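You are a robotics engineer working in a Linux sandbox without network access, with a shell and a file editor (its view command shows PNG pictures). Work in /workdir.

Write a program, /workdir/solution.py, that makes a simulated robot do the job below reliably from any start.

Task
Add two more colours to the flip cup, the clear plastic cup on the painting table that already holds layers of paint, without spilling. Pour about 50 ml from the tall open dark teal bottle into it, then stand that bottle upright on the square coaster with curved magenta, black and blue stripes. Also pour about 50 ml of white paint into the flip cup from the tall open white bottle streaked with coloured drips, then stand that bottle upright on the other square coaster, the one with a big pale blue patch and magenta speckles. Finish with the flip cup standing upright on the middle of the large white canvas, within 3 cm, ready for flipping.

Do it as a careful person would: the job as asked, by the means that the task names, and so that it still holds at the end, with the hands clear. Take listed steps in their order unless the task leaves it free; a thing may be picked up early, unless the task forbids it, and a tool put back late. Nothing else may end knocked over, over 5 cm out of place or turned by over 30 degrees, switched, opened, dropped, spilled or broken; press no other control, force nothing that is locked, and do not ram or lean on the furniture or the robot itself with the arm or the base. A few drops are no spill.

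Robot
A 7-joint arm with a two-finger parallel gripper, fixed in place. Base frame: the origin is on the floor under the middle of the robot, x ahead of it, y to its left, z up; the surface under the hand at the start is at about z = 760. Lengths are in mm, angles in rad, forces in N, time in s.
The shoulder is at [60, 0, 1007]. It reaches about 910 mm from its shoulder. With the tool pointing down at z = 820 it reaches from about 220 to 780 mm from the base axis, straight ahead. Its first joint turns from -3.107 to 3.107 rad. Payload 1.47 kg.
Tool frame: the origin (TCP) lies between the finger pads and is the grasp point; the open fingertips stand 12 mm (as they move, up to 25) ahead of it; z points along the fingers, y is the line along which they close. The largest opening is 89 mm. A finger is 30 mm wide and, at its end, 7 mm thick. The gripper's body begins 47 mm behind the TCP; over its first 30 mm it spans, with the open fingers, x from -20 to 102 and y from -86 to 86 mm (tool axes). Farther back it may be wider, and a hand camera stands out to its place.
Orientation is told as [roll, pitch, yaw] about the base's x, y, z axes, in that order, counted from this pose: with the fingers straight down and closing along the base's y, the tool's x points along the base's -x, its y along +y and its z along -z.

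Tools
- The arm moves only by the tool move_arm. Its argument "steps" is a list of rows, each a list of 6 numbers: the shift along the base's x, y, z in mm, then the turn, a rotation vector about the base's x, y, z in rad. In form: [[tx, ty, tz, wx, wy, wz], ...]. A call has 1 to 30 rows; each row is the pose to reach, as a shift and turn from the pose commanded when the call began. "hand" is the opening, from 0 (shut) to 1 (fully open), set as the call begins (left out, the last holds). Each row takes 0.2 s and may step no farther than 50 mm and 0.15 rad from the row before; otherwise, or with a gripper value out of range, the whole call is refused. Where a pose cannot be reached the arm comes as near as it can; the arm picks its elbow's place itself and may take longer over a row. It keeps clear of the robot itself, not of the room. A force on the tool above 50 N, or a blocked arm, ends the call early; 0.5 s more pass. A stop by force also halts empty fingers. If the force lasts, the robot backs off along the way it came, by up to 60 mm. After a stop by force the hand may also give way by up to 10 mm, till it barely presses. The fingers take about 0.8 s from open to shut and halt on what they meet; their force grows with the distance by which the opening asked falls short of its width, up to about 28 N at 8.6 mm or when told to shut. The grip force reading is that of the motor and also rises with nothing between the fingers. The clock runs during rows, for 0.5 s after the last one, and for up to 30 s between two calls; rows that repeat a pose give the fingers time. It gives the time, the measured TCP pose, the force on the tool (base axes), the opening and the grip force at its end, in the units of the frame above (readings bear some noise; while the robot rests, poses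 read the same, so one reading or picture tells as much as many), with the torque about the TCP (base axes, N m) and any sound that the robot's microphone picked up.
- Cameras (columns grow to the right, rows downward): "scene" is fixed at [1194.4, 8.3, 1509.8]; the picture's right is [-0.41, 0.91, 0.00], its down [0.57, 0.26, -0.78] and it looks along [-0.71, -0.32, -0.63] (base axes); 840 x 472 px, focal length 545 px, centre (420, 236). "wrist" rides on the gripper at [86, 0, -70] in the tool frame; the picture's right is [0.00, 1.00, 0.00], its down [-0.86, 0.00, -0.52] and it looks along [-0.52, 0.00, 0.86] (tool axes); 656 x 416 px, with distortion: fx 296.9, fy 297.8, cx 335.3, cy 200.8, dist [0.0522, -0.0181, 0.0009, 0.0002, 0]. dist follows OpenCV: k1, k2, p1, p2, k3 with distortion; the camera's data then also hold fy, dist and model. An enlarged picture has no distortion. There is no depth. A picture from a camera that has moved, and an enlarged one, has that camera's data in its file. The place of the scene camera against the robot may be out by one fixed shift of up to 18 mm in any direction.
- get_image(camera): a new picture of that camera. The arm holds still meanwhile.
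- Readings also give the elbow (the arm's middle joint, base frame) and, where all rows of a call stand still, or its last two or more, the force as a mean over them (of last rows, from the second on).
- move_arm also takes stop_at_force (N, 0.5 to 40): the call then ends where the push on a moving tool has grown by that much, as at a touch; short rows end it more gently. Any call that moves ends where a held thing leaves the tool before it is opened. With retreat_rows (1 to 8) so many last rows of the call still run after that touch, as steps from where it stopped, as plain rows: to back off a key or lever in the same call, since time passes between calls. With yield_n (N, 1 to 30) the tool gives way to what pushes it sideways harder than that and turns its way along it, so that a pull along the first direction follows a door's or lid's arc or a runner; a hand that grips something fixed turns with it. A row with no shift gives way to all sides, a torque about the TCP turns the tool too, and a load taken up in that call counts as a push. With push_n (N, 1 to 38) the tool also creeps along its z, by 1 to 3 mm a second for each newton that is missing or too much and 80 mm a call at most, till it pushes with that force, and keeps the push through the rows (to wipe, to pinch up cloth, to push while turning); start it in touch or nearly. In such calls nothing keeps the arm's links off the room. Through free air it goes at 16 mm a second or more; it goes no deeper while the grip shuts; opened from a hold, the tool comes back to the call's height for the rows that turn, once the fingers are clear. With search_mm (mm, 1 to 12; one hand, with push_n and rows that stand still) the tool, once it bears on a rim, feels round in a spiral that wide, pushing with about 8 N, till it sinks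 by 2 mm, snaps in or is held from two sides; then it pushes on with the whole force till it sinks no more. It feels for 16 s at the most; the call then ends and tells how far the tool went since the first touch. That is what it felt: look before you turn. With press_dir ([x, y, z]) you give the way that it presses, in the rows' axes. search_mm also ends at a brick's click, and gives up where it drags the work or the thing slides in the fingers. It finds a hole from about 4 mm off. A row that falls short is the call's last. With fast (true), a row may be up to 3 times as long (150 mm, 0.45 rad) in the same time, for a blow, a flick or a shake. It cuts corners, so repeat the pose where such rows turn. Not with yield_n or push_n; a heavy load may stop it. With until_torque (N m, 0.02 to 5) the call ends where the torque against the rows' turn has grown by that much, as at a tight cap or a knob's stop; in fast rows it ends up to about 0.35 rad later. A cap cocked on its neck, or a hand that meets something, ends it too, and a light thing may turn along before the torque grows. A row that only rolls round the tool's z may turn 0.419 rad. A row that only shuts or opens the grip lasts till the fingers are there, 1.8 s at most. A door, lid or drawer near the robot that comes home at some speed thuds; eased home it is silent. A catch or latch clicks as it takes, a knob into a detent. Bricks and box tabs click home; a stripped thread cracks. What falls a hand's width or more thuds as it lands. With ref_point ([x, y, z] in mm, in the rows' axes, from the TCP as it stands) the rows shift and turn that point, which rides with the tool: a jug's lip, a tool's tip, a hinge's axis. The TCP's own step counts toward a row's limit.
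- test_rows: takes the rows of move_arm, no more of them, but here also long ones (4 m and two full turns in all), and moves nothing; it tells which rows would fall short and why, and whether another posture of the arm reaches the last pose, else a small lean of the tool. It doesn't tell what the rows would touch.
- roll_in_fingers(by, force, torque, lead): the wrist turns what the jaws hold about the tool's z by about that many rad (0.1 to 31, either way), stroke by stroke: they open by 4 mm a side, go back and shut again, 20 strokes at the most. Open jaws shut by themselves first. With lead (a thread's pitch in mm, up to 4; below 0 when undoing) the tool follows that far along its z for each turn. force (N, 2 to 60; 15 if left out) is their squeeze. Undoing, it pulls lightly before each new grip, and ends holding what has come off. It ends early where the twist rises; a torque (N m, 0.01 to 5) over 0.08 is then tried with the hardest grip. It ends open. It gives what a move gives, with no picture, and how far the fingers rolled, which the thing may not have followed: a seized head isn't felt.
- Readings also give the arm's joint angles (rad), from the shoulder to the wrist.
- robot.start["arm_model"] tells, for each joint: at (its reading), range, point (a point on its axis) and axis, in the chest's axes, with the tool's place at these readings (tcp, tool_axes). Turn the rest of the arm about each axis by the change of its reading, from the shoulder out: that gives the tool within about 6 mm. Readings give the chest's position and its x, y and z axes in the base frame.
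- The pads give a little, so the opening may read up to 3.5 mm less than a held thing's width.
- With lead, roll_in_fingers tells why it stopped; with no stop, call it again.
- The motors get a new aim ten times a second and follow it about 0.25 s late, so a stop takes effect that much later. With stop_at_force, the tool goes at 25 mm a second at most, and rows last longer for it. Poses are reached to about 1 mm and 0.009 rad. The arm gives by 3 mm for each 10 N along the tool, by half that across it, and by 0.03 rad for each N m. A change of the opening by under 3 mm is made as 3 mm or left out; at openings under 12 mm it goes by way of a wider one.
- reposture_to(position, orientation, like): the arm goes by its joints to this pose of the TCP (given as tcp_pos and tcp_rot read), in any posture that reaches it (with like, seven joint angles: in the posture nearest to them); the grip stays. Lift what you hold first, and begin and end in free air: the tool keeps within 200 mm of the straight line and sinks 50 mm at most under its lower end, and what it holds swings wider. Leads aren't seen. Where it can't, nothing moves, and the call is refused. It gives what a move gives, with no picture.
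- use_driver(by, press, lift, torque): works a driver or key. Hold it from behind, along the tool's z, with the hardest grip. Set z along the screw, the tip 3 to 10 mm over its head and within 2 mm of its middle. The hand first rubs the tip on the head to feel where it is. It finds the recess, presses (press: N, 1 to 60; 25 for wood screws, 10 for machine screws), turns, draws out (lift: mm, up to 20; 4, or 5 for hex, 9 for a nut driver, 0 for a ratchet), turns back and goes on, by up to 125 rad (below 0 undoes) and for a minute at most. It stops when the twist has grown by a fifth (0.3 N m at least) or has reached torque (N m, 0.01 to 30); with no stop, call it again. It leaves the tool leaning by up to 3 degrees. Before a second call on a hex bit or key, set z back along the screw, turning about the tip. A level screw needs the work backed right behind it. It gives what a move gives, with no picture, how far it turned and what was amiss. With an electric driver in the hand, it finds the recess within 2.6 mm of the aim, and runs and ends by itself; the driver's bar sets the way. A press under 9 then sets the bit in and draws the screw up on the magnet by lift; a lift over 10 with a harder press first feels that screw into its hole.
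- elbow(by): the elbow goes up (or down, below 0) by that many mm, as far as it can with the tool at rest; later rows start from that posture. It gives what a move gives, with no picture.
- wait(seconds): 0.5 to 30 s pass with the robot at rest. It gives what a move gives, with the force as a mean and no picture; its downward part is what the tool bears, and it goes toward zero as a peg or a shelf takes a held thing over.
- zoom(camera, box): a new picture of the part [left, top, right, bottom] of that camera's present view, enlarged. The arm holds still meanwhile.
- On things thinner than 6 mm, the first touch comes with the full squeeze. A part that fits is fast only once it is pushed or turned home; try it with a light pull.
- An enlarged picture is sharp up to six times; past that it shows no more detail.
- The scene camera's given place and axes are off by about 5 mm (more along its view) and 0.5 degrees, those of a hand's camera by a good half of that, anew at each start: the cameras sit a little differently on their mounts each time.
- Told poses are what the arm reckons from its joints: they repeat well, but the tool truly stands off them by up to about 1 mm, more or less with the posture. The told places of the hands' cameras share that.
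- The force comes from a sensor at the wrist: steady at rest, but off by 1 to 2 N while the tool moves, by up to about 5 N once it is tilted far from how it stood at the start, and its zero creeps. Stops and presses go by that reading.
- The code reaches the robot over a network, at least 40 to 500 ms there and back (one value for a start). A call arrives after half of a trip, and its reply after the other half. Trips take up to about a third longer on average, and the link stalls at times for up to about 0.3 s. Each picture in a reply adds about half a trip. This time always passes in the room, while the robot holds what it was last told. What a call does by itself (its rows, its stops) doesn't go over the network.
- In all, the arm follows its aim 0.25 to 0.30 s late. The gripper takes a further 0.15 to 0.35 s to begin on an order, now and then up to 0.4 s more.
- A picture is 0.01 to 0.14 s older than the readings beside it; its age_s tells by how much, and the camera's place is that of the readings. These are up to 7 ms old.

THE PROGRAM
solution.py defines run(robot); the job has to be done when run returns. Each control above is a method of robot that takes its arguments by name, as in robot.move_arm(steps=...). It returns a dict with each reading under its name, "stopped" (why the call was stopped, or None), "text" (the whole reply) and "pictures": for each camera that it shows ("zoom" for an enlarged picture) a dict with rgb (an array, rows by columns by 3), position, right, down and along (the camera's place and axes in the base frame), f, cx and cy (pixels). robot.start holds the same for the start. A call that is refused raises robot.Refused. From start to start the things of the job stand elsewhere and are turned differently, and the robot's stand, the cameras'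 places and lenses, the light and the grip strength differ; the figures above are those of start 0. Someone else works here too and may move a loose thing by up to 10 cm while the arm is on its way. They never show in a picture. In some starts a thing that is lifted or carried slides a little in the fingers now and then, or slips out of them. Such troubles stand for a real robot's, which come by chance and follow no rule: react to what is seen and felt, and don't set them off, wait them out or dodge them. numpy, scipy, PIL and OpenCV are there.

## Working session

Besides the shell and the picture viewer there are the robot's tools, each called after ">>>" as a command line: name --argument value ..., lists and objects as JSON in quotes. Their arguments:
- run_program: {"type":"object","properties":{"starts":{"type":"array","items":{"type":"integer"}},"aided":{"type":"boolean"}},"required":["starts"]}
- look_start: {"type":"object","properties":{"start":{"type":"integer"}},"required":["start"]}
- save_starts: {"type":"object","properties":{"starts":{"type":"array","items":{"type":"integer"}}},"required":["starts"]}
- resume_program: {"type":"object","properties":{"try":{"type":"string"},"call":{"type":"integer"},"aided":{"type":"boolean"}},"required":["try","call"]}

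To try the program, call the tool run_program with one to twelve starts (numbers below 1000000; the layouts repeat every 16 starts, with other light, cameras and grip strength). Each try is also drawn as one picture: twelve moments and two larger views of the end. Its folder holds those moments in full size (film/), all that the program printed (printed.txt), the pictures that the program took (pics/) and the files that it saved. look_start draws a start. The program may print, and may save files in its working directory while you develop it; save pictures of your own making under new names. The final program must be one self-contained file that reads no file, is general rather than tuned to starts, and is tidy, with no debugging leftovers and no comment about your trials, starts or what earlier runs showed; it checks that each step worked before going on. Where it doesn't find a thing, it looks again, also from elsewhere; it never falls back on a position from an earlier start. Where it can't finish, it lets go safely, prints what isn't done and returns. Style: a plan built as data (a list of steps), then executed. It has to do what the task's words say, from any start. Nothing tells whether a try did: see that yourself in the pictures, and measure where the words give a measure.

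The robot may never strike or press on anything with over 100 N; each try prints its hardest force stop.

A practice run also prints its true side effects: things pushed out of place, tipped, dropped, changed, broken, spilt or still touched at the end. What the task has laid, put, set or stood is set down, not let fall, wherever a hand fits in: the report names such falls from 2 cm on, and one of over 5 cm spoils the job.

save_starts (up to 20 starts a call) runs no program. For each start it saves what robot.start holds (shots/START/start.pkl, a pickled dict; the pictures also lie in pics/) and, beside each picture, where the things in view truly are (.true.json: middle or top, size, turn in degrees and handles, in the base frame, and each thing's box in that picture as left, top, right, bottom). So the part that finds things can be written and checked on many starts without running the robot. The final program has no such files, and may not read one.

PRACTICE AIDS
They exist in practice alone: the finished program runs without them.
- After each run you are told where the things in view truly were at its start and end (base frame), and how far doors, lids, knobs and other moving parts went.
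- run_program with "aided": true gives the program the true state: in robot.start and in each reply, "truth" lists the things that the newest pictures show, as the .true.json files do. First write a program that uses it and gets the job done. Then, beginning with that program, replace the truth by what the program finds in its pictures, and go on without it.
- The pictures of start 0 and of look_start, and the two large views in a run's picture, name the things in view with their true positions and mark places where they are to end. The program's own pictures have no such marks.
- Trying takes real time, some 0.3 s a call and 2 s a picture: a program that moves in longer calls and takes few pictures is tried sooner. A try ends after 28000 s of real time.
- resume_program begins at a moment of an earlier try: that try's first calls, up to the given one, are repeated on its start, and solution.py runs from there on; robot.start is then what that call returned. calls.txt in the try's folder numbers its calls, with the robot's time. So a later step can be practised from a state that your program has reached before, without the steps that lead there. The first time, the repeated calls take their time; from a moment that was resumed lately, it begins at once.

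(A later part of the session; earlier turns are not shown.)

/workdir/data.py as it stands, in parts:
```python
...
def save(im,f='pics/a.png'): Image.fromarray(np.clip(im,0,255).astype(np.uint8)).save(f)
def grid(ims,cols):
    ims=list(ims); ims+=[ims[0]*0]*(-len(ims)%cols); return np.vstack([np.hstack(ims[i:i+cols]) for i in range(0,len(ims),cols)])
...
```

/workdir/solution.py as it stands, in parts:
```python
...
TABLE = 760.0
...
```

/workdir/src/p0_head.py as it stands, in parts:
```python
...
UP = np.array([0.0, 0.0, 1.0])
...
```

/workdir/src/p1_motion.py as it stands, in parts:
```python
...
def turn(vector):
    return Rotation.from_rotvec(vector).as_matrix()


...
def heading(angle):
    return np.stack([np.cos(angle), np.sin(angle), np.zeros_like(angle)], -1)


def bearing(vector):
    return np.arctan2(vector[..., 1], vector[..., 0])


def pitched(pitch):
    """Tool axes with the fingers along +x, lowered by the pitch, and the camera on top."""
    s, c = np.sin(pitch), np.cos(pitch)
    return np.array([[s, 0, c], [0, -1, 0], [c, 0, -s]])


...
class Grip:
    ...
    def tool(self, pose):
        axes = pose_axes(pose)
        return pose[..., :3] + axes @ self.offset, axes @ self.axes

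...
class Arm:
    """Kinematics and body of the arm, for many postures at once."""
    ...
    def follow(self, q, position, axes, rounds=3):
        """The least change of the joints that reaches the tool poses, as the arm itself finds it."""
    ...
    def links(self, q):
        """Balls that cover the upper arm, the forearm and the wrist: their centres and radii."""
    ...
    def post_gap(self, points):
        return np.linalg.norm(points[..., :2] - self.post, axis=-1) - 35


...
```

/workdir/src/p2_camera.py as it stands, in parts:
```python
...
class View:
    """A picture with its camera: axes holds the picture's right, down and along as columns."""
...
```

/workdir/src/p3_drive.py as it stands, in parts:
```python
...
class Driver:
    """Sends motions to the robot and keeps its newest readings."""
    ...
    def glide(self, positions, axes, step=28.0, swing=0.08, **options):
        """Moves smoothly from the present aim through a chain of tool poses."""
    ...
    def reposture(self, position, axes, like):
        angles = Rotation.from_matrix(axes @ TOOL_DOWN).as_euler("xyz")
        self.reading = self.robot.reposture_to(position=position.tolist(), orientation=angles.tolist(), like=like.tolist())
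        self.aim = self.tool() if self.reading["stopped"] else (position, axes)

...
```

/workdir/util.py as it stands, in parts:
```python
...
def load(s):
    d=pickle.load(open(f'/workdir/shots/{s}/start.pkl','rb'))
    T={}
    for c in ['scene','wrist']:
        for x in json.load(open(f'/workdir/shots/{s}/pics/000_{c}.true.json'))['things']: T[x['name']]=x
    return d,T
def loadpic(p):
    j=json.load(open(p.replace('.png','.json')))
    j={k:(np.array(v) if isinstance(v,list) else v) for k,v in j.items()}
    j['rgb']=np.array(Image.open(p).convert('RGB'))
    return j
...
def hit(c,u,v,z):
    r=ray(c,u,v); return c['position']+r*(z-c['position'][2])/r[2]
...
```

```bash
cd /workdir; cat src/aid.py src/exp3.py src/exp4.py data.py t1.py t3.py util.py
```

```text
def truth_layout(T):
    c=T['large canvas face']; a=np.radians(c['yaw']-90); R=np.array([[np.cos(a),np.sin(a)],[-np.sin(a),np.cos(a)]])
    corner=np.array([-600.,-1000]); g=np.stack(np.meshgrid(np.arange(190),np.arange(220),indexing='ij'),-1)*10+corner
    u=(g-c['top'][:2])@R.T; H=np.zeros(u.shape[:2])
    def cyl(x,y,r,h): m=np.hypot(u[...,0]-x,u[...,1]-y)<=r+3; H[m]=np.maximum(H[m],h)
    def box(x,y,a,b,h): m=(abs(u[...,0]-x)<=a)&(abs(u[...,1]-y)<=b); H[m]=np.maximum(H[m],h)
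    for y in (600,685): cyl(-192,y,29,145); cyl(-192,y,16,175)
    cyl(-183,800,45,150); box(-10,705,110,85,20); cyl(271,205,30,195); cyl(271,205,15,250); cyl(450,700,45,124); cyl(450,800,30,260); cyl(-45,865,42,95)
    cyl(-104,420,26,20); cyl(-75,339,20,35); box(0,0,178,228,80); box(195,950,130,130,75); cyl(-140,1000,80,290)
    for x in (-158,160):
        for y in (-215,220): cyl(x,y,43,62)
    P=lambda n,z: np.array([*T[n]['centre'][:2],z],float)
    return Layout(Clutter(corner,H),{TEAL:P('teal paint bottle',760),WHITE:P('white paint bottle',760),CUP:P('flip cup',760),STRIPED:P('magenta and black coaster',767),SPECKLED:P('pale blue and magenta coaster',767),CANVAS:np.array(c['top'],float)})

def zoom_at(robot,p,w):
    c=robot.start['pictures']['scene']; d=p-c['position']; u=c['cx']+c['f']*(d@c['right'])/(d@c['along']); v=c['cy']+c['f']*(d@c['down'])/(d@c['along'])
    u=np.clip(u,w,840-w); v=np.clip(v,w*.56,472-w*.56)
    return robot.zoom(camera='scene',box=[u-w,v-w*.56,u+w,v+w*.56])
def show(n,r):
    print(n,r['clock'],r['stopped'],r['tcp_pos'],'F',r.get('mean force',r['wrist_force']),'M',r['moment'],'w',r['gripper_width'],r['grasp_force'])
def tr(r,n):
    for t in r.get('truth',[]):
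        if t['name']==n: return {k:v for k,v in t.items() if k in('centre','tilt','yaw') or k not in('name','size','box','foot_top_z')}
import json
NAMES={TEAL:'teal paint bottle',WHITE:'white paint bottle',CUP:'flip cup',STRIPED:'magenta and black coaster',SPECKLED:'pale blue and magenta coaster',CANVAS:'large canvas face'}
VIEWS=[(600,-50,0),(600,-25,0),(600,0,0),(600,25,0),(600,50,0),(400,65,0),(400,22,0),(400,-22,0),(400,-65,0),(200,-50,90),(200,0,90),(200,50,90)]
def run(robot):
    np.set_printoptions(precision=2,suppress=True,linewidth=200)
    T={t['name']:t for t in robot.start['truth']}; L=truth_layout(T); arm=Arm(robot.start); pl=Planner(arm); D=Driver(robot); log=[]; held=[None]
    def note(tag,r,**k):
        nonlocal L
        now={t['name']:t for t in r.get('truth',[])}
        for n,t in now.items():
            key='centre' if 'centre' in t else 'top'
            if n in T and n!=NAMES.get(held[0]) and np.linalg.norm(np.subtract(t[key],T[n][key]))>3:
                print('MOVED',tag,D.reading['clock'],n,T[n][key],t[key],t.get('tilt'),'tcp',D.reading['tcp_pos'])
                for a,b in NAMES.items():
                    if b==n: L=L.moved(a,[*t[key][:2],L.places[a][2]])
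            T[n]=t
        log.append(dict(tag=tag,clock=D.reading['clock'],tcp=D.reading['tcp_pos'],rot=D.reading['tcp_rot'],w=D.width,truth={a:now[b] for a,b in NAMES.items() if b in now},**k)); json.dump(log,open('log.json','w'))
    def pic(tag,cam='wrist',**k): note(tag,robot.get_image(camera=cam),**k)
    def go(poses,g,**k):
        s=D.glide(*g.tool(poses),**k)
        if s: print('STOP',D.reading['clock'],s[:150],D.reading['tcp_pos'],D.width)
        return s
    c=robot.start['pictures']['scene']; p=c['position']+c['along']*(TABLE-c['position'][2])/c['along'][2]; b0=bearing(p-arm.shoulder)
    pos,ax=D.tool(); D.glide(np.array([[*pos[:2],max(pos[2],1200)]]),ax[None])
    for r,b,y in VIEWS:
        b=b0+np.radians(b); ax=turn((b+np.radians(y))*UP)@pitched(1.03); pos=arm.shoulder*(1,1,0)+r*heading(b)+1300*UP-ax@(86,0,-70)
        q,ok=arm.follow(np.array([[b,-0.3,0,1.3,0,1.0,-np.radians(y)]]),pos[None],ax[None],30)
        try: D.reposture(pos,ax,q[0])
        except robot.Refused as e: print('refused',e); continue
        if np.abs(D.q-q[0]).max()>0.2 or D.reading['stopped']: print(r,b,q,ok,D.q,D.reading['stopped'])
        pic('survey')
    note('cupzoom',zoom_at(robot,L.places[CUP]+60*UP,70))
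    def here(pose): return Options(D.q[None],pose[None],np.zeros(1))
    def first(o): o=o.best(1); return {k:v[0] for k,v in o.chosen.items()},o.cost
    for name,stand in [(TEAL,STRIPED),(WHITE,SPECKLED),(CUP,CANVAS)]:
        g=Grip.usual(name)
        for attempt in range(3):
            o=pl.pick(name,L).best(40)
            if name!=CUP: o=pl.pour(o,g,L).best(40)
            c,cost=first(pl.stand(o,L.places[stand],g,L))
            D.reposture(*g.tool(c['pick'][0]),c['posture']); pic('above',name=name); pic('above','scene'); go(c['pick'][1:2],g); pic('before',name=name)
            if np.linalg.norm(L.places[name]-c['pick'][2,:3])<3:
                go(g.backed_off(c['pick'][2:3],50),g); pic('near',name=name)
                if np.linalg.norm(L.places[name]-c['pick'][2,:3])<3: break
            go(c['pick'][1:2],g); go(c['pick'][0:1],g)
        pose=c['pick'][2]; go(pose[None],g,step=8); w0=D.weigh(2); pic('around',name=name); held[0]=name
        if name==CUP:
            final=[73,70,67][int(T['large canvas face']['top'][0]+T['large canvas face']['top'][1])//10%3]
            for w in range(79,final-1,-3): D.hand(w/89,5); print('cup',w,D.width,D.reading['grasp_force'])
        else: D.hand(0)
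        pic('gripped',name=name); pose=raised(pose,20); go(pose[None],g,step=8); weight=D.weigh(2)-w0; pic('lifted',name=name); print(name,'weight %.2f'%weight,D.width,cost)
        if name!=CUP:
            for attempt in range(3):
                c,cost=first(pl.stand(pl.pour(here(pose),g,L).best(40),L.places[stand],g,L)); cup=L.places[CUP]; style=c['pour']
                P=lambda t: pouring_poses(VESSELS[name],cup,style,np.atleast_1d(t))
                if go(legs(list(c['to cup']),(2,10,10,2)),g): pic('stop','scene'); return
                pic('atcup','scene'); go(P(np.linspace(0,.6,12)),g); pic('look',name=name,style=list(style)); 
                if np.linalg.norm(cup-L.places[CUP])<3: break
                go(P(np.linspace(.6,0,12)),g); pose=P(0)[0]
            def cupzoom(tag):
                pos,ax=D.tool(); d=(cup+85*UP-pos-ax@(86,0,-70))@ax@np.array([[0,1,0],[-0.857,0,-0.515],[-0.515,0,0.857]]).T
                u,v=np.clip(335+297*d[0]/d[2],130,526),np.clip(200+297*d[1]/d[2],100,316); note(tag,robot.zoom(camera='wrist',box=[u-130,v-100,u+130,v+100]))
            cupzoom('lookzoom'); t=1.40
            if go(P(np.linspace(.6,t,20)),g): pic('stop','scene'); return
            ws=[D.weigh(1)]; total=0; out=''
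            while t<1.8:
                t+=0.02 if t<1.49 else 0.01; D.send(*g.tool(P(t))); a=D.weigh(.5); pic('tilt',t=t,name=name); b=D.weigh(1); ws.append((a+b)/2); out+=f' {t:.2f}:{ws[0]-a:.2f},{ws[0]-b:.2f}'
                ref=np.median(ws[-9:-3]) if len(ws)>5 else np.median(ws)
                if len(ws)>3 and ref-ws[-1]>0.2 and ref-ws[-2]>0.08: break
            for i in range(25):
                w=D.weigh(1); out+=f' {ref-w:.2f}'
                if ref-w>0.55: break
            pic('end',name=name); t-=0.12; D.send(*g.tool(P(t))); out+=f' back {ref-D.weigh(2):.2f}'; print(style,out)
            go(P(np.linspace(t,.6,20)),g); pic('look',name=name); cupzoom('lookzoom'); go(P(np.linspace(.6,0,12)),g); pose=P(0)[0]
        for attempt in range(3):
            spot=L.places[stand]; c,cost=first(pl.stand(here(pose),spot,g,L)); path=legs(list(c['to stand']),(2,10,10,2))
            if go(path[:17],g): pic('stop','scene'); return
            pic('way',name=name)
            if go(path[17:],g): pic('stop','scene'); return
            pic('over',name=name); pic('over','scene'); pose=path[-1]
            if np.linalg.norm(spot-L.places[stand])<3: break
        D.glide(*g.tool(raised(c['leave'][:1],-10)),step=3,stop_at_force=2); print('down',D.tool()[0][2]-g.tool(c['leave'][0])[0][2],'lifts',c['to stand'][:,2]-760); D.hand(1)
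        go(c['leave'][1:2],g); pic('after',name=name); go(c['leave'][2:],g); pic('left',name=name); L=L.moved(name,L.places[stand]); note('cupzoom',zoom_at(robot,L.places[CUP]+60*UP,70)); held[0]=None
import json,time
NAMES={TEAL:'teal paint bottle',WHITE:'white paint bottle',CUP:'flip cup',STRIPED:'magenta and black coaster',SPECKLED:'pale blue and magenta coaster',CANVAS:'large canvas face'}
VIEWS=[(600,-50,0),(600,-25,0),(600,0,0),(600,25,0),(600,50,0),(400,65,0),(400,22,0),(400,-22,0),(400,-65,0),(200,-50,90),(200,0,90),(200,50,90)]
def run(robot):
    np.set_printoptions(precision=2,suppress=True,linewidth=200)
    T={t['name']:t for t in robot.start['truth']}; L=truth_layout(T); arm=Arm(robot.start); pl=Planner(arm); D=Driver(robot); log=[]; held=[None]
    def note(tag,r,**k):
        nonlocal L
        now={t['name']:t for t in r.get('truth',[])}
        for n,t in now.items():
            key='centre' if 'centre' in t else 'top'
            if n in T and 'riser' not in n and 'stick' not in n and 'mixing' not in n and n!=NAMES.get(held[0]) and np.linalg.norm(np.subtract(t[key],T[n][key]))>3:
                print('MOVED',tag,D.reading['clock'],n,T[n][key],t[key],t.get('tilt'),'tcp',D.reading['tcp_pos'])
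                for a,b in NAMES.items():
                    if b==n: L=L.moved(a,[*t[key][:2],L.places[a][2]])
            T[n]=t
        log.append(dict(real=time.time(),tag=tag,clock=D.reading['clock'],tcp=D.reading['tcp_pos'],rot=D.reading['tcp_rot'],w=D.width,truth={a:now[b] for a,b in NAMES.items() if b in now},**k)); json.dump(log,open('log.json','w'))
    def pic(tag,cam='wrist',**k): note(tag,robot.get_image(camera=cam),**k)
    def go(poses,g,**k):
        s=D.glide(*g.tool(poses),**k)
        if s: print('STOP',D.reading['clock'],s[:150],D.reading['tcp_pos'],D.width)
        return s
    c=robot.start['pictures']['scene']; p=c['position']+c['along']*(TABLE-c['position'][2])/c['along'][2]; b0=bearing(p-arm.shoulder)
    pos,ax=D.tool(); D.glide(np.array([[*pos[:2],max(pos[2],1200)]]),ax[None])
    V=[(640,b,1270,1.03) for b in range(-50,51,20)]+[(420,b,1330,1.03) for b in range(60,-61,-20)]+[(230,b,1300,0.7) for b in range(-50,51,25)]
    for r,b,z,pit in V:
        b=b0+np.radians(b); ax=turn(b*UP)@pitched(pit); pos=arm.shoulder*(1,1,0)+r*heading(b)+z*UP-ax@(86,0,-70)
        q,ok=arm.follow(np.array([[b,-0.3,0,1.3,0,1.0,0]]),pos[None],ax[None],30)
        try: D.reposture(pos,ax,q[0])
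        except robot.Refused as e: print('refused',r,round(np.degrees(b)),e); continue
        if np.abs(D.q-q[0]).max()>0.2 or D.reading['stopped']: print(r,b,q,ok,D.q,D.reading['stopped'])
        pic('survey')
    def first(o): o=o.best(1); return {k:v[0] for k,v in o.chosen.items()},o.cost
    for name in (TEAL,WHITE,CUP):
        g=Grip.usual(name); c,cost=first(pl.pick(name,L))
        D.reposture(*g.tool(c['pick'][0]),c['posture']); pic('above',name=name)
        if np.abs(D.q-c['posture']).max()>0.2: print('posture',D.q,c['posture']); continue
        if np.linalg.norm(L.places[name]-c['pick'][2,:3])<3:
            go(c['pick'][1:2],g); pic('before',name=name)
            if np.linalg.norm(L.places[name]-c['pick'][2,:3])<3:
                go(g.backed_off(c['pick'][2:3],50),g); pic('near',name=name); go(c['pick'][1:2],g)
            go(c['pick'][0:1],g)
    pic('last','scene'); print('real',round(log[-1]['real']-log[0]['real']))
import json,glob,time,pickle,os
from util import loadpic
from PIL import Image
for f in ['p0_head','p1_motion','p2_camera','p2_vision']:
    if os.path.exists(f'/workdir/src/{f}.py'): exec(compile(open(f'/workdir/src/{f}.py').read(),f,'exec'))
np.set_printoptions(precision=2,suppress=True,linewidth=200)
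def loadrun(d):
    L=json.load(open(f'{d}/log.json')); fs=sorted(glob.glob(f'{d}/pics/*.png'))[2:]
    for l,f in zip(L,fs): l['file']=f
    return L
def V(l): return View.of(loadpic(l['file'] if isinstance(l,dict) else l))
def save(im,f='pics/a.png'): Image.fromarray(np.clip(im,0,255).astype(np.uint8)).save(f)
def grid(ims,cols):
    ims=list(ims); ims+=[ims[0]*0]*(-len(ims)%cols); return np.vstack([np.hstack(ims[i:i+cols]) for i in range(0,len(ims),cols)])
RUNS=[f'runs/010_start{s}' for s in (0,2,3,4,5,6,7,8,9,10,12,13)]+['runs/009_start1']
def survey(d):
    L=loadrun(d); e,s,op=pickle.load(open(f'{d}/cal.pkl','rb')); vs=[V(l).corrected(e) for l in L if l['tag']=='survey']; sc=V(f'{d}/pics/000_scene.png').corrected(s)
    T={}
    for l in L:
        if l['tag']=='survey':
            for k,t in l['truth'].items(): T.setdefault(k,np.array(t.get('centre',t.get('top')),float))
    return vs+[sc],[op]*len(vs)+[np.ones(sc.rgb.shape[:2],np.float32)],T,L
exec(open('data.py').read())
ms=[]
for d in RUNS:
    L=loadrun(d); vs=[V(l) for l in L if l['tag']=='survey']; sc=V(f'{d}/pics/000_scene.png'); t0=time.time()
    g=np.array([v.rgb.mean(2) for v in vs]); hi=blur(np.percentile(g,90,axis=0).astype(np.float32),1.5); ms.append(cv2.resize(hi,(328,208)))
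    fingers=hi<0.5*np.median(hi); op=(~grow(fingers,4)).astype(np.float32)
    mid=sc.hit(np.array([0,0,1.]),TABLE); sh=Sheet.around(mid,750,2.5)
    e,s=mount_errors(vs+[sc],[op]*len(vs)+[np.ones(sc.rgb.shape[:2],np.float32)],sh); t1=time.time()-t0
    e1,_=mount_errors(vs[::2]+[sc],[op]*len(vs[::2])+[np.ones(sc.rgb.shape[:2],np.float32)],sh)
    print(d[-7:],len(vs),e,e1-e,s,round(t1,1),flush=True); pickle.dump((e,s,op),open(f'{d}/cal.pkl','wb'))
save(grid(ms,4))
exec(open('data.py').read())
import sys
def stereo(a,b,mask):
    base=b.position-a.position; B=np.hypot(*base[:2]); ex=heading(bearing(base)); ey=np.cross(UP,ex); cell=2.0; H=a.position[2]-TABLE
    mid=(a.hit(np.array([0,0,1.]),TABLE)+b.hit(np.array([0,0,1.]),TABLE))/2
    v,u=np.mgrid[-330:330,-440:440]*cell; P=mid+u[...,None]*ex+v[...,None]*ey
    ims=[np.clip(70*np.log(x.sample(x.rgb,P)+10)-160,0,255).astype(np.uint8) for x in (a,b)]; seen=[x.sample(mask,P)>0.99 for x in (a,b)]
    lo=-int(B*0.62/cell); n=(int(B*310/(H-310)/cell)-lo+15)//16*16
    d=cv2.StereoSGBM_create(lo,n,5,P1=8*75,P2=40*75,disp12MaxDiff=1,uniquenessRatio=10,speckleWindowSize=60,speckleRange=1,mode=cv2.STEREO_SGBM_MODE_HH4).compute(*ims)/16
    r,c=np.indices(d.shape); ok=(d>=lo)&seen[0]&seen[1][r,np.clip(c-d.round().astype(int),0,d.shape[1]-1)]
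    s=B/np.maximum(B+d*cell,1); X=a.position+(P-a.position)*s[...,None]
    return X,ok,ims[0]
if __name__=='__main__':
  ims=[]
  for d in [RUNS[int(a)] for a in sys.argv[1:]]:
    vs,ms,T,L=survey(d); t0=time.time()
    for a,b in list(zip(vs[:-2],vs[1:-1])):
        if abs(a.position[2]-b.position[2])<4 and np.linalg.norm(a.position-b.position)<160:
            X,ok,im=stereo(a,b,ms[0]); hm=cv2.applyColorMap(np.clip((X[...,2]-TABLE+30)*255/300,0,255).astype(np.uint8),cv2.COLORMAP_TURBO)[...,::-1]
            ims.append(cv2.resize(np.where(ok[...,None],0.6*hm+0.4*im,0.5*im),(440,330)))
    print(time.time()-t0)
  save(grid(ims,4))
import json,pickle,numpy as np,cv2
from PIL import Image
def load(s):
    d=pickle.load(open(f'/workdir/shots/{s}/start.pkl','rb'))
    T={}
    for c in ['scene','wrist']:
        for x in json.load(open(f'/workdir/shots/{s}/pics/000_{c}.true.json'))['things']: T[x['name']]=x
    return d,T
def loadpic(p):
    j=json.load(open(p.replace('.png','.json')))
    j={k:(np.array(v) if isinstance(v,list) else v) for k,v in j.items()}
    j['rgb']=np.array(Image.open(p).convert('RGB'))
    return j
def ray(c,u,v):
    return c['along']+c['right']*(u-c['cx'])/c['f']+c['down']*(v-c['cy'])/c.get('fy',c['f'])
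def hit(c,u,v,z):
    r=ray(c,u,v); return c['position']+r*(z-c['position'][2])/r[2]
def proj(c,P):
    d=np.asarray(P,float)-c['position']; z=d@c['along']; x=d@c['right']/z; y=d@c['down']/z
    if 'dist' in c:
        k1,k2,p1,p2,k3=c['dist']; r2=x*x+y*y; k=1+k1*r2+k2*r2*r2+k3*r2**3
        x,y=x*k+2*p1*x*y+p2*(r2+2*x*x),y*k+p1*(r2+2*y*y)+2*p2*x*y
    return np.stack([c['cx']+c['f']*x,c['cy']+c.get('fy',c['f'])*y],-1)
```

View /workdir/start0/pics/000_scene.png

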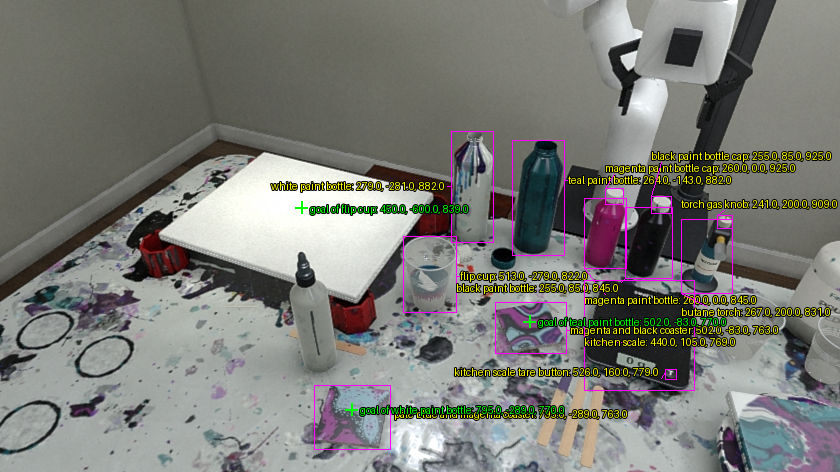

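```bash
cd /workdir; cat > /tmp/m.py <<'E'
exec(open('data.py').read())
ims=[cv2.resize(loadpic(f'shots/{s}/pics/000_scene.png')['rgb'],(480,270),interpolation=cv2.INTER_AREA) for s in range(16)]
save(grid(ims,4))
from util import load
for s in range(16):
    d,T=load(s); sc=View.of(d['pictures']['scene']); sh=np.array([60,0,0]); b0=bearing(sc.hit(np.array([0,0,1.]),TABLE)-sh)
    o=f"{s} b0={np.degrees(b0):.0f} tcp={d['tcp_pos']} "
    for n in ['teal paint bottle','white paint bottle','flip cup','magenta and black coaster','pale blue and magenta coaster','large canvas face']:
        if n in T:
            p=np.array(T[n].get('centre',T[n].get('top')))-sh; o+=f" | {np.hypot(*p[:2]):.0f},{np.degrees(bearing(p)-b0):.0f}"
        else: o+=' | -'
    print(o)
E
python3 /tmp/m.py
```

```text
0 b0=-52 tcp=[447.3, 34.7, 1192.4]  | 249,17 | 356,-0 | 532,20 | 450,41 | 790,31 | 716,-5
1 b0=58 tcp=[147.8, 345.7, 1147.5]  | 311,15 | 426,-8 | 664,12 | 582,24 | 814,23 | 773,-18
2 b0=82 tcp=[81.0, 454.6, 1116.1]  | 333,-14 | 396,-26 | 590,-12 | 531,5 | 834,2 | 736,-39
3 b0=51 tcp=[288.4, 139.2, 1182.9]  | 396,47 | 371,12 | 569,21 | 589,41 | 706,28 | 700,-5
4 b0=44 tcp=[318.7, 226.7, 1205.6]  | 302,26 | 426,7 | 627,39 | 466,39 | 733,26 | 773,-3
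5 b0=54 tcp=[255.3, 339.2, 1160.0]  | 333,15 | 397,2 | 541,34 | 414,36 | 817,33 | 736,-11
6 b0=54 tcp=[172.5, 347.7, 1128.4]  | 299,29 | 397,2 | 552,20 | 488,36 | 694,34 | 736,-11
7 b0=63 tcp=[-120.8, 474.8, 1127.7]  | 316,21 | 397,-7 | 579,4 | 500,25 | 671,21 | 736,-20
8 b0=-60 tcp=[385.4, -71.8, 1220.8]  | 232,21 | 356,8 | 560,49 | 476,33 | 845,40 | 716,3
9 b0=47 tcp=[-137.5, 429.8, 1171.8]  | 298,30 | 359,11 | 655,27 | 444,42 | 681,40 | 736,-4
10 b0=50 tcp=[-147.8, 355.3, 1141.4]  | 407,45 | 371,12 | 548,25 | 530,41 | 851,40 | 700,-5
11 b0=65 tcp=[104.5, 427.0, 1183.3]  | 319,7 | 397,-9 | 687,15 | 512,21 | 848,21 | 736,-22
12 b0=41 tcp=[312.9, 340.7, 1157.0]  | 318,28 | 397,15 | 546,34 | 440,49 | 702,43 | 736,1
13 b0=48 tcp=[395.6, 234.9, 1186.7]  | 305,28 | 397,8 | 667,25 | 560,36 | 727,39 | 736,-5
14 b0=49 tcp=[198.0, 389.7, 1159.2]  | 295,31 | 396,7 | 682,22 | 599,36 | 817,34 | 736,-6
15 b0=44 tcp=[335.2, 319.0, 1118.6]  | 301,37 | 397,12 | 570,28 | 494,41 | 786,31 | 736,-1
```

View /workdir/pics/a.png

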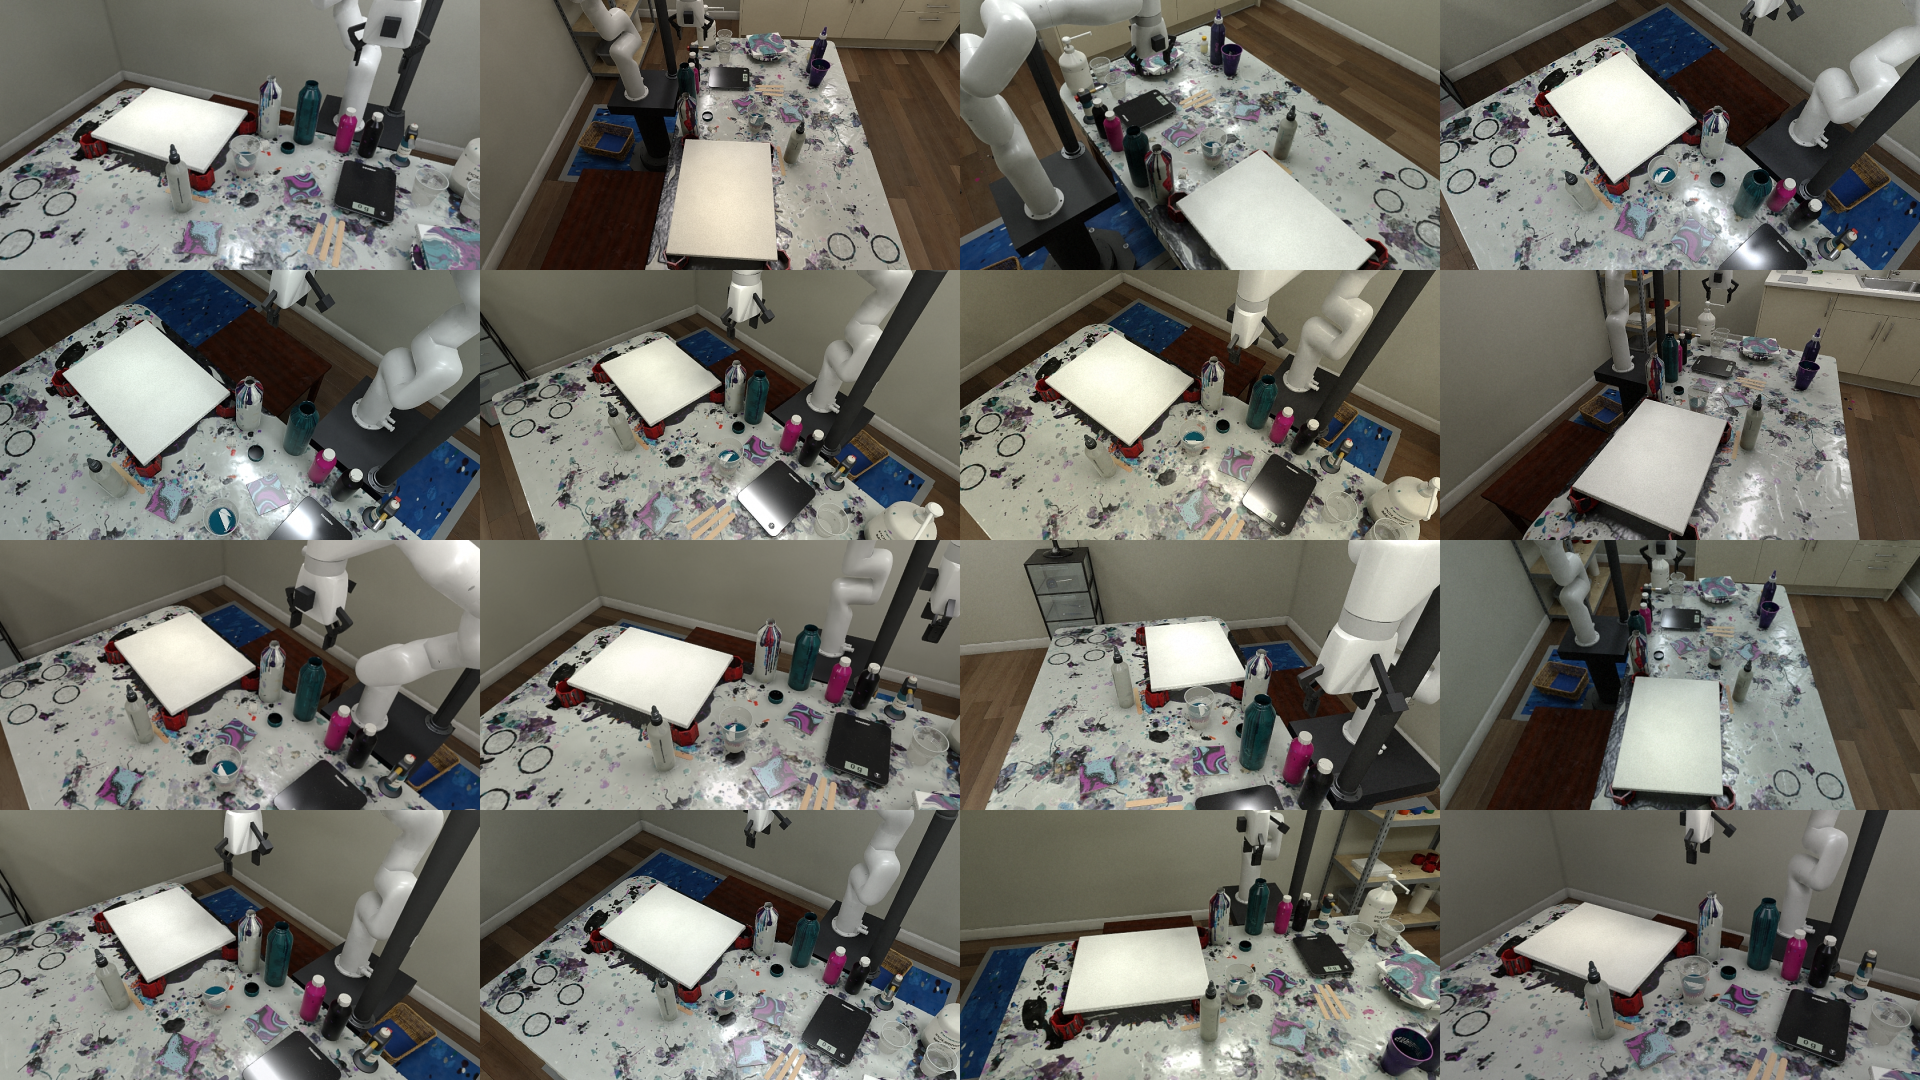

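```bash
cd /workdir; cat > src/exp5.py <<'E'
import json,time
STATIONS=([(340,1330,1.12,b,y) for b,y in zip(range(-60,61,24),itertools.cycle((0.55,-0.55)))]
         +[(650,1310,0.85,b,y) for b,y in zip(range(55,-56,-22),itertools.cycle((-0.45,0.45)))])
def run(robot):
    np.set_printoptions(precision=2,suppress=True,linewidth=200)
    arm=Arm(robot.start); D=Driver(robot); log=[]; T={t['name']:t for t in robot.start['truth']}
    def pic(tag,cam='wrist'):
        r=robot.get_image(camera=cam); T.update({t['name']:t for t in r['truth']})
        log.append(dict(tag=tag,clock=D.reading['clock'],tcp=D.reading['tcp_pos'],rot=D.reading['tcp_rot'],q=list(D.q))); json.dump(log,open('log.json','w')); json.dump(T,open('truth.json','w'))
    c=robot.start['pictures']['scene']; p=c['position']+c['along']*(TABLE-c['position'][2])/c['along'][2]; b0=bearing(p-arm.shoulder)
    pos,ax=D.tool(); D.glide(np.array([[*pos[:2],max(pos[2],1210)]]),ax[None])
    for r,z,pit,b,y in STATIONS:
        b=b0+np.radians(b); ax=turn((b+y)*UP)@pitched(pit); pos=arm.shoulder*(1,1,0)+r*heading(b)+z*UP-ax@(86,0,-70)
        q,ok=arm.follow(np.array([[b,-0.3,0,1.3,0,1.0,-y]]),pos[None],ax[None],30)
        try: D.reposture(pos,ax,q[0])
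        except robot.Refused as e: print('refused',r,round(np.degrees(b))); continue
        if np.abs(D.q-q[0]).max()>0.3 or D.reading['stopped']: print(r,round(np.degrees(b)),q,ok,D.q,D.reading['stopped'])
        pic('survey'); s=D.glide((pos+50*ax[:,1]*np.sign(y))[None],ax[None]); pic('survey')
        if s: print(r,round(np.degrees(b)),s[:80])
    pic('last','scene')
E
cat src/p0_head.py src/p1_motion.py src/p3_drive.py src/exp5.py > solution.py
cat > /tmp/m.py <<'E'
exec(open('data.py').read()); exec(open('src/exp5.py').read())
from util import load
d,T=load(3); arm=Arm(d)
for r,z,pit,b,y in STATIONS:
    b=np.radians(b+60); ax=turn((b+y)*UP)@pitched(pit); pos=arm.shoulder*(1,1,0)+r*heading(b)+z*UP-ax@(86,0,-70)
    q,ok=arm.follow(np.array([[b,-0.3,0,1.3,0,1.0,-y]]),pos[None],ax[None],30); c,rad=arm.links(q)
    print(pos,q,ok,(arm.post_gap(c)-rad).min())
E
python3 /tmp/m.py
```

```text
[ 360.01  -24.62 1229.52] [[ 0.03 -0.76 -0.19  2.03  0.15  1.5  -0.66]] [ True] 56.09310608668406
[ 324.1   144.32 1229.52] [[ 0.39 -0.76  0.19  2.03 -0.15  1.5   0.66]] [ True] 69.13113078189468
[ 278.97  206.44 1229.52] [[ 0.87 -0.76 -0.19  2.03  0.15  1.5  -0.66]] [ True] 103.81980057039294
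[ 129.39  292.8  1229.52] [[ 1.22 -0.76  0.19  2.03 -0.15  1.5   0.66]] [ True] 31.44008804163947
[  53.03  300.83 1229.52] [[ 1.71 -0.76 -0.19  2.03  0.15  1.5  -0.66]] [ True] 109.46013629220454
[-111.24  247.45 1229.52] [[ 2.06 -0.76  0.19  2.03 -0.15  1.5   0.66]] [ True] -55.14849231389728
[-214.95  570.59 1200.65] [[ 1.87  0.11  0.27  1.52 -0.5   0.94  0.76]] [ True] -37.641670637327096
[  34.85  632.87 1200.65] [[ 1.76  0.11 -0.27  1.52  0.5   0.94 -0.76]] [ True] 75.1668697644287
[ 258.65  601.42 1200.65] [[ 1.11  0.11  0.27  1.52 -0.5   0.94  0.76]] [ True] 82.03851367495531
[ 481.61  472.7  1200.65] [[ 0.99  0.11 -0.27  1.52  0.5   0.94 -0.76]] [ True] 80.31526045594936
[ 620.75  294.6  1200.65] [[ 0.34  0.11  0.27  1.52 -0.5   0.94  0.76]] [ True] 90.65127031255477
[ 691.71   47.13 1200.65] [[ 0.22  0.11 -0.27  1.52  0.5   0.94 -0.76]] [ True] 95.62925651006884
```

```bash
cd /workdir; python3 - <<'E'
s=open('src/exp5.py').read()
s=s.replace("""        b=b0+np.radians(b); ax=turn((b+y)*UP)@pitched(pit); pos=arm.shoulder*(1,1,0)+r*heading(b)+z*UP-ax@(86,0,-70)
        q,ok=arm.follow(np.array([[b,-0.3,0,1.3,0,1.0,-y]]),pos[None],ax[None],30)
""","""        b=b0+np.radians(b)
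        for y in (y,-y,1.0):
            ax=turn((b+y)*UP)@pitched(pit); pos=arm.shoulder*(1,1,0)+r*heading(b)+z*UP-ax@(86,0,-70)
            q,ok=arm.follow(np.array([[b,-0.3,0,1.3,0,1.0,-y]]),pos[None],ax[None],30); c,rad=arm.links(q)
            if (arm.post_gap(c)-rad).min()>25 and bearing(pos-arm.shoulder)<2.1: break
        else: continue
""")
open('src/exp5.py','w').write(s)
E
cat src/p0_head.py src/p1_motion.py src/p3_drive.py src/exp5.py > solution.py
```

```text
(no output)
```

>>> run_program --starts '[16,17,18,19,20,23,24,27]' --aided true

```text
start 16: the program ran to its end; ended at 47 s after 38 calls; force stops 0; side effects: none; picture: runs/011_start16/film.png
truly, at the start (base frame, mm): teal paint bottle middle [264.0, -143.0, 882.0], turned 3.0 degrees; flip cup middle [513.0, -279.0, 822.0], turned -119.0 degrees; magenta and black coaster middle [502.0, -83.0, 763.0], turned -144.0 degrees; white paint bottle middle [279.0, -281.0, 882.0], turned 90.0 degrees; pale blue and magenta coaster middle [795.0, -289.0, 763.0], turned -163.0 degrees; large canvas face top [450.0, -600.0, 839.0], turned 90.0 degrees; magenta paint bottle cap middle [260.0, 0.0, 925.0], turned 90.0 degrees; plastic riser middle [292.0, -368.0, 791.0], turned 90.0 degrees; black paint bottle cap middle [255.0, 85.0, 925.0], turned 90.0 degrees
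truly, at the end (base frame, mm): teal paint bottle middle [264.0, -143.0, 882.0], turned 3.0 degrees; flip cup middle [513.0, -279.0, 822.0], turned -119.0 degrees; magenta and black coaster middle [502.0, -83.0, 763.0], turned -144.0 degrees; white paint bottle middle [279.0, -281.0, 882.0], turned 90.0 degrees; pale blue and magenta coaster middle [795.0, -289.0, 763.0], turned -163.0 degrees; large canvas face top [450.0, -600.0, 839.0], turned 90.0 degrees
truly, parts that move: torch gas knob turns from 0 (shut) to 120 (open) degrees: 0 at the start, 0 to 0 on the way, 0 at the end; torch igniter slides from 0 (shut) to 6 (open) mm: -0 at the start, -0 to -0 on the way, -0 at the end; pouring medium pump slides from 0 (shut) to 13 (open) mm: -0 at the start, -0 to -0 on the way, -0 at the end

start 17: the program ran to its end; ended at 66 s after 50 calls; force stops 0; side effects: none; picture: runs/011_start17/film.png
truly, at the start (base frame, mm): teal paint bottle middle [149.0, 298.0, 882.0], turned -78.0 degrees; flip cup middle [280.0, 626.0, 822.0], turned 161.0 degrees; magenta and black coaster middle [138.0, 577.0, 763.0], turned -152.0 degrees; white paint bottle middle [332.0, 329.0, 882.0], turned 180.0 degrees; pale blue and magenta coaster middle [188.0, 804.0, 763.0], turned -172.0 degrees; large canvas face top [650.0, 500.0, 839.0], turned 180.0 degrees; magenta paint bottle cap middle [50.0, 310.0, 925.0], turned 180.0 degrees; white paint bottle cap middle [311.0, 425.0, 778.0], turned 135.0 degrees; black paint bottle cap middle [-35.0, 305.0, 925.0], turned 180.0 degrees; magenta paint bottle middle [50.0, 310.0, 845.0], turned 180.0 degrees; teal paint bottle cap middle [231.0, 396.0, 770.0], turned 180.0 degrees; plastic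 riser middle [418.0, 342.0, 791.0], turned 180.0 degrees; black paint bottle middle [-35.0, 305.0, 845.0], turned 180.0 degrees
truly, at the end (base frame, mm): teal paint bottle middle [149.0, 298.0, 882.0], turned -78.0 degrees; flip cup middle [280.0, 626.0, 822.0], turned 161.0 degrees; magenta and black coaster middle [138.0, 577.0, 763.0], turned -152.0 degrees; white paint bottle middle [332.0, 329.0, 882.0], turned 180.0 degrees; pale blue and magenta coaster middle [188.0, 804.0, 763.0], turned -172.0 degrees; large canvas face top [650.0, 500.0, 839.0], turned 180.0 degrees
truly, parts that move: torch gas knob turns from 0 (shut) to 120 (open) degrees: 0 at the start, 0 to 0 on the way, 0 at the end; torch igniter slides from 0 (shut) to 6 (open) mm: -0 at the start, -0 to -0 on the way, -0 at the end; kitchen scale tare button slides from 0 (shut) to 2 (open) mm: -0 at the start, -0 to -0 on the way, -0 at the end; turntable platter turns from 0 (shut) to 360 (open) degrees: 0 at the start, 0 to 0 on the way, 0 at the end; pouring medium pump slides from 0 (shut) to 13 (open) mm: -0 at the start, -0 to -0 on the way, -0 at the end

start 18: the program ran to its end; ended at 44 s after 43 calls; force stops 0; side effects: none; picture: runs/011_start18/film.png
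truly, at the start (base frame, mm): teal paint bottle middle [183.0, 309.0, 882.0], turned -180.0 degrees; flip cup middle [262.0, 554.0, 822.0], turned -36.0 degrees; magenta and black coaster middle [86.0, 530.0, 763.0], turned 6.0 degrees; white paint bottle middle [281.0, 329.0, 882.0], turned -180.0 degrees; pale blue and magenta coaster middle [153.0, 829.0, 763.0], turned -143.0 degrees; large canvas face top [600.0, 500.0, 839.0], turned 180.0 degrees; plastic riser middle [368.0, 342.0, 791.0], turned 180.0 degrees
truly, at the end (base frame, mm): teal paint bottle middle [183.0, 309.0, 882.0], turned -180.0 degrees; flip cup middle [262.0, 554.0, 822.0], turned -36.0 degrees; magenta and black coaster middle [86.0, 530.0, 763.0], turned 6.0 degrees; white paint bottle middle [281.0, 329.0, 882.0], turned -180.0 degrees; pale blue and magenta coaster middle [153.0, 829.0, 763.0], turned -143.0 degrees; large canvas face top [600.0, 500.0, 839.0], turned 180.0 degrees
truly, parts that move: torch gas knob turns from 0 (shut) to 120 (open) degrees: 0 at the start, 0 to 0 on the way, 0 at the end; torch igniter slides from 0 (shut) to 6 (open) mm: -0 at the start, -0 to -0 on the way, -0 at the end
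refused 340 118

start 19: the program ran to its end; ended at 54 s after 42 calls; force stops 0; side effects: none; picture: runs/011_start19/film.png
truly, at the start (base frame, mm): teal paint bottle middle [5.0, 392.0, 882.0], turned -91.0 degrees; flip cup middle [236.0, 541.0, 822.0], turned -71.0 degrees; magenta and black coaster middle [39.0, 589.0, 763.0], turned 100.0 degrees; white paint bottle middle [232.0, 329.0, 882.0], turned 180.0 degrees; pale blue and magenta coaster middle [202.0, 692.0, 763.0], turned -62.0 degrees; large canvas face top [550.0, 500.0, 839.0], turned 180.0 degrees; magenta paint bottle cap middle [-50.0, 310.0, 925.0], turned 180.0 degrees; black paint bottle cap middle [-135.0, 305.0, 925.0], turned 180.0 degrees; magenta paint bottle middle [-50.0, 310.0, 845.0], turned 180.0 degrees; black paint bottle middle [-135.0, 305.0, 845.0], turned 180.0 degrees
truly, at the end (base frame, mm): teal paint bottle middle [5.0, 392.0, 882.0], turned -91.0 degrees; flip cup middle [236.0, 541.0, 822.0], turned -71.0 degrees; magenta and black coaster middle [39.0, 589.0, 763.0], turned 100.0 degrees; white paint bottle middle [232.0, 329.0, 882.0], turned 180.0 degrees; pale blue and magenta coaster middle [202.0, 692.0, 763.0], turned -62.0 degrees; large canvas face top [550.0, 500.0, 839.0], turned 180.0 degrees
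truly, parts that move: torch gas knob turns from 0 (shut) to 120 (open) degrees: 0 at the start, 0 to 0 on the way, 0 at the end; torch igniter slides from 0 (shut) to 6 (open) mm: -0 at the start, -0 to -0 on the way, -0 at the end; kitchen scale tare button slides from 0 (shut) to 2 (open) mm: -0 at the start, -0 to -0 on the way, -0 at the end

start 20: the program ran to its end; ended at 65 s after 50 calls; force stops 0; side effects: none; picture: runs/011_start20/film.png
truly, at the start (base frame, mm): teal paint bottle middle [164.0, 283.0, 882.0], turned -76.0 degrees; flip cup middle [145.0, 621.0, 822.0], turned 161.0 degrees; magenta and black coaster middle [117.0, 463.0, 763.0], turned 157.0 degrees; white paint bottle middle [332.0, 329.0, 882.0], turned 180.0 degrees; pale blue and magenta coaster middle [311.0, 689.0, 763.0], turned -70.0 degrees; large canvas face top [650.0, 500.0, 839.0], turned 180.0 degrees; magenta paint bottle cap middle [50.0, 310.0, 925.0], turned 180.0 degrees; black paint bottle cap middle [-35.0, 305.0, 925.0], turned 180.0 degrees; magenta paint bottle middle [50.0, 310.0, 845.0], turned 180.0 degrees; black paint bottle middle [-35.0, 305.0, 845.0], turned 180.0 degrees; teal paint bottle cap middle [231.0, 396.0, 770.0], turned 180.0 degrees; torch gas knob middle [-150.0, 291.0, 909.0], turned to 0.0 degrees (shut 0.0, open 120.0); white paint bottle cap middle [311.0, 425.0, 778.0], turned 135.0 degrees; torch igniter middle [-150.0, 265.0, 883.0], slid to -0.0 (shut 0.0, open 6.0); plastic riser middle [418.0, 342.0, 791.0], turned 180.0 degrees
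truly, at the end (base frame, mm): teal paint bottle middle [164.0, 283.0, 882.0], turned -76.0 degrees; flip cup middle [145.0, 621.0, 822.0], turned 161.0 degrees; magenta and black coaster middle [117.0, 463.0, 763.0], turned 157.0 degrees; white paint bottle middle [332.0, 329.0, 882.0], turned 180.0 degrees; pale blue and magenta coaster middle [311.0, 689.0, 763.0], turned -70.0 degrees; large canvas face top [650.0, 500.0, 839.0], turned 180.0 degrees
truly, parts that move: torch gas knob turns from 0 (shut) to 120 (open) degrees: 0 at the start, 0 to 0 on the way, 0 at the end; torch igniter slides from 0 (shut) to 6 (open) mm: -0 at the start, -0 to -0 on the way, -0 at the end; kitchen scale tare button slides from 0 (shut) to 2 (open) mm: -0 at the start, -0 to -0 on the way, -0 at the end

start 23: the program ran to its end; ended at 41 s after 35 calls; force stops 0; side effects: none; picture: runs/011_start23/film.png
truly, at the start (base frame, mm): teal paint bottle middle [91.0, 314.0, 882.0], turned -15.0 degrees; flip cup middle [291.0, 531.0, 822.0], turned 21.0 degrees; magenta and black coaster middle [80.0, 500.0, 763.0], turned 180.0 degrees; white paint bottle middle [282.0, 329.0, 882.0], turned 180.0 degrees; pale blue and magenta coaster middle [136.0, 667.0, 763.0], turned 35.0 degrees; large canvas face top [600.0, 500.0, 839.0], turned 180.0 degrees; magenta paint bottle cap middle [0.0, 310.0, 925.0], turned 180.0 degrees; black paint bottle cap middle [-85.0, 305.0, 925.0], turned 180.0 degrees; magenta paint bottle middle [0.0, 310.0, 845.0], turned 180.0 degrees; black paint bottle middle [-85.0, 305.0, 845.0], turned 180.0 degrees; torch gas knob middle [-200.0, 291.0, 909.0], turned to 0.0 degrees (shut 0.0, open 120.0); torch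 igniter middle [-200.0, 265.0, 883.0], slid to -0.0 (shut 0.0, open 6.0); kitchen scale middle [-105.0, 490.0, 769.0], turned 180.0 degrees; teal paint bottle cap middle [181.0, 396.0, 770.0], turned 180.0 degrees; butane torch middle [-200.0, 317.0, 831.0], turned 180.0 degrees; white paint bottle cap middle [261.0, 425.0, 778.0], turned 135.0 degrees
truly, at the end (base frame, mm): teal paint bottle middle [91.0, 314.0, 882.0], turned -15.0 degrees; flip cup middle [291.0, 531.0, 822.0], turned 21.0 degrees; magenta and black coaster middle [80.0, 500.0, 763.0], turned 180.0 degrees; white paint bottle middle [282.0, 329.0, 882.0], turned 180.0 degrees; pale blue and magenta coaster middle [136.0, 667.0, 763.0], turned 35.0 degrees; large canvas face top [600.0, 500.0, 839.0], turned 180.0 degrees; large canvas middle [600.0, 500.0, 830.0], turned 180.0 degrees; plastic riser middle [820.0, 347.0, 791.0], turned 180.0 degrees
truly, parts that move: torch gas knob turns from 0 (shut) to 120 (open) degrees: 0 at the start, 0 to 0 on the way, 0 at the end; torch igniter slides from 0 (shut) to 6 (open) mm: -0 at the start, -0 to -0 on the way, -0 at the end; kitchen scale tare button slides from 0 (shut) to 2 (open) mm: -0 at the start, -0 to -0 on the way, -0 at the end
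refused 340 120

start 24: the program ran to its end; ended at 45 s after 34 calls; force stops 0; side effects: none; picture: runs/011_start24/film.png
truly, at the start (base frame, mm): teal paint bottle middle [242.0, -144.0, 882.0], turned -139.0 degrees; flip cup middle [610.0, -107.0, 822.0], turned -97.0 degrees; magenta and black coaster middle [484.0, -217.0, 763.0], turned 12.0 degrees; white paint bottle middle [279.0, -281.0, 882.0], turned 90.0 degrees; pale blue and magenta coaster middle [856.0, -284.0, 763.0], turned -151.0 degrees; large canvas face top [450.0, -600.0, 839.0], turned 90.0 degrees; plastic riser middle [292.0, -368.0, 791.0], turned 90.0 degrees; magenta paint bottle cap middle [265.0, 0.0, 925.0], turned 78.0 degrees; white paint bottle cap middle [375.0, -261.0, 778.0], turned 45.0 degrees
truly, at the end (base frame, mm): teal paint bottle middle [242.0, -144.0, 882.0], turned -139.0 degrees; flip cup middle [610.0, -107.0, 822.0], turned -97.0 degrees; magenta and black coaster middle [484.0, -217.0, 763.0], turned 12.0 degrees; white paint bottle middle [279.0, -281.0, 882.0], turned 90.0 degrees; pale blue and magenta coaster middle [856.0, -284.0, 763.0], turned -151.0 degrees; large canvas face top [450.0, -600.0, 839.0], turned 90.0 degrees
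truly, parts that move: torch gas knob turns from 0 (shut) to 120 (open) degrees: 0 at the start, 0 to 0 on the way, 0 at the end; torch igniter slides from 0 (shut) to 6 (open) mm: -0 at the start, -0 to -0 on the way, -0 at the end; pouring medium pump slides from 0 (shut) to 13 (open) mm: -0 at the start, -0 to -0 on the way, -0 at the end

start 27: the program ran to its end; ended at 52 s after 42 calls; force stops 0; side effects: none; picture: runs/011_start27/film.png
truly, at the start (base frame, mm): teal paint bottle middle [159.0, 303.0, 882.0], turned -131.0 degrees; flip cup middle [188.0, 675.0, 822.0], turned 45.0 degrees; magenta and black coaster middle [97.0, 511.0, 763.0], turned -55.0 degrees; white paint bottle middle [282.0, 329.0, 882.0], turned 180.0 degrees; pale blue and magenta coaster middle [119.0, 846.0, 763.0], turned -49.0 degrees; large canvas face top [600.0, 500.0, 839.0], turned 180.0 degrees; magenta paint bottle cap middle [0.0, 310.0, 925.0], turned 180.0 degrees; black paint bottle cap middle [-85.0, 305.0, 925.0], turned 180.0 degrees; torch gas knob middle [-200.0, 291.0, 909.0], turned to 0.0 degrees (shut 0.0, open 120.0); magenta paint bottle middle [0.0, 310.0, 845.0], turned 180.0 degrees; black paint bottle middle [-85.0, 305.0, 845.0], turned 180.0 degrees; torch igniter middle [-200.0, 265.0, 883.0], slid to -0.0 (shut 0.0, open 6.0); butane torch middle [-200.0, 317.0, 831.0], turned 180.0 degrees; kitchen scale middle [-105.0, 490.0, 769.0], turned 180.0 degrees; pouring medium pump middle [-400.0, 361.0, 1004.0], slid to -0.0 (shut 0.0, open 13.0); mixing cup middle [-265.0, 455.0, 808.0], turned 180.0 degrees
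truly, at the end (base frame, mm): teal paint bottle middle [159.0, 303.0, 882.0], turned -131.0 degrees; flip cup middle [188.0, 675.0, 822.0], turned 45.0 degrees; magenta and black coaster middle [97.0, 511.0, 763.0], turned -55.0 degrees; white paint bottle middle [282.0, 329.0, 882.0], turned 180.0 degrees; pale blue and magenta coaster middle [119.0, 846.0, 763.0], turned -49.0 degrees; large canvas face top [600.0, 500.0, 839.0], turned 180.0 degrees
truly, parts that move: torch gas knob turns from 0 (shut) to 120 (open) degrees: 0 at the start, 0 to 0 on the way, 0 at the end; torch igniter slides from 0 (shut) to 6 (open) mm: -0 at the start, -0 to -0 on the way, -0 at the end; pouring medium pump slides from 0 (shut) to 13 (open) mm: -0 at the start, -0 to -0 on the way, -0 at the end; kitchen scale tare button slides from 0 (shut) to 2 (open) mm: -0 at the start, -0 to -0 on the way, -0 at the end
```

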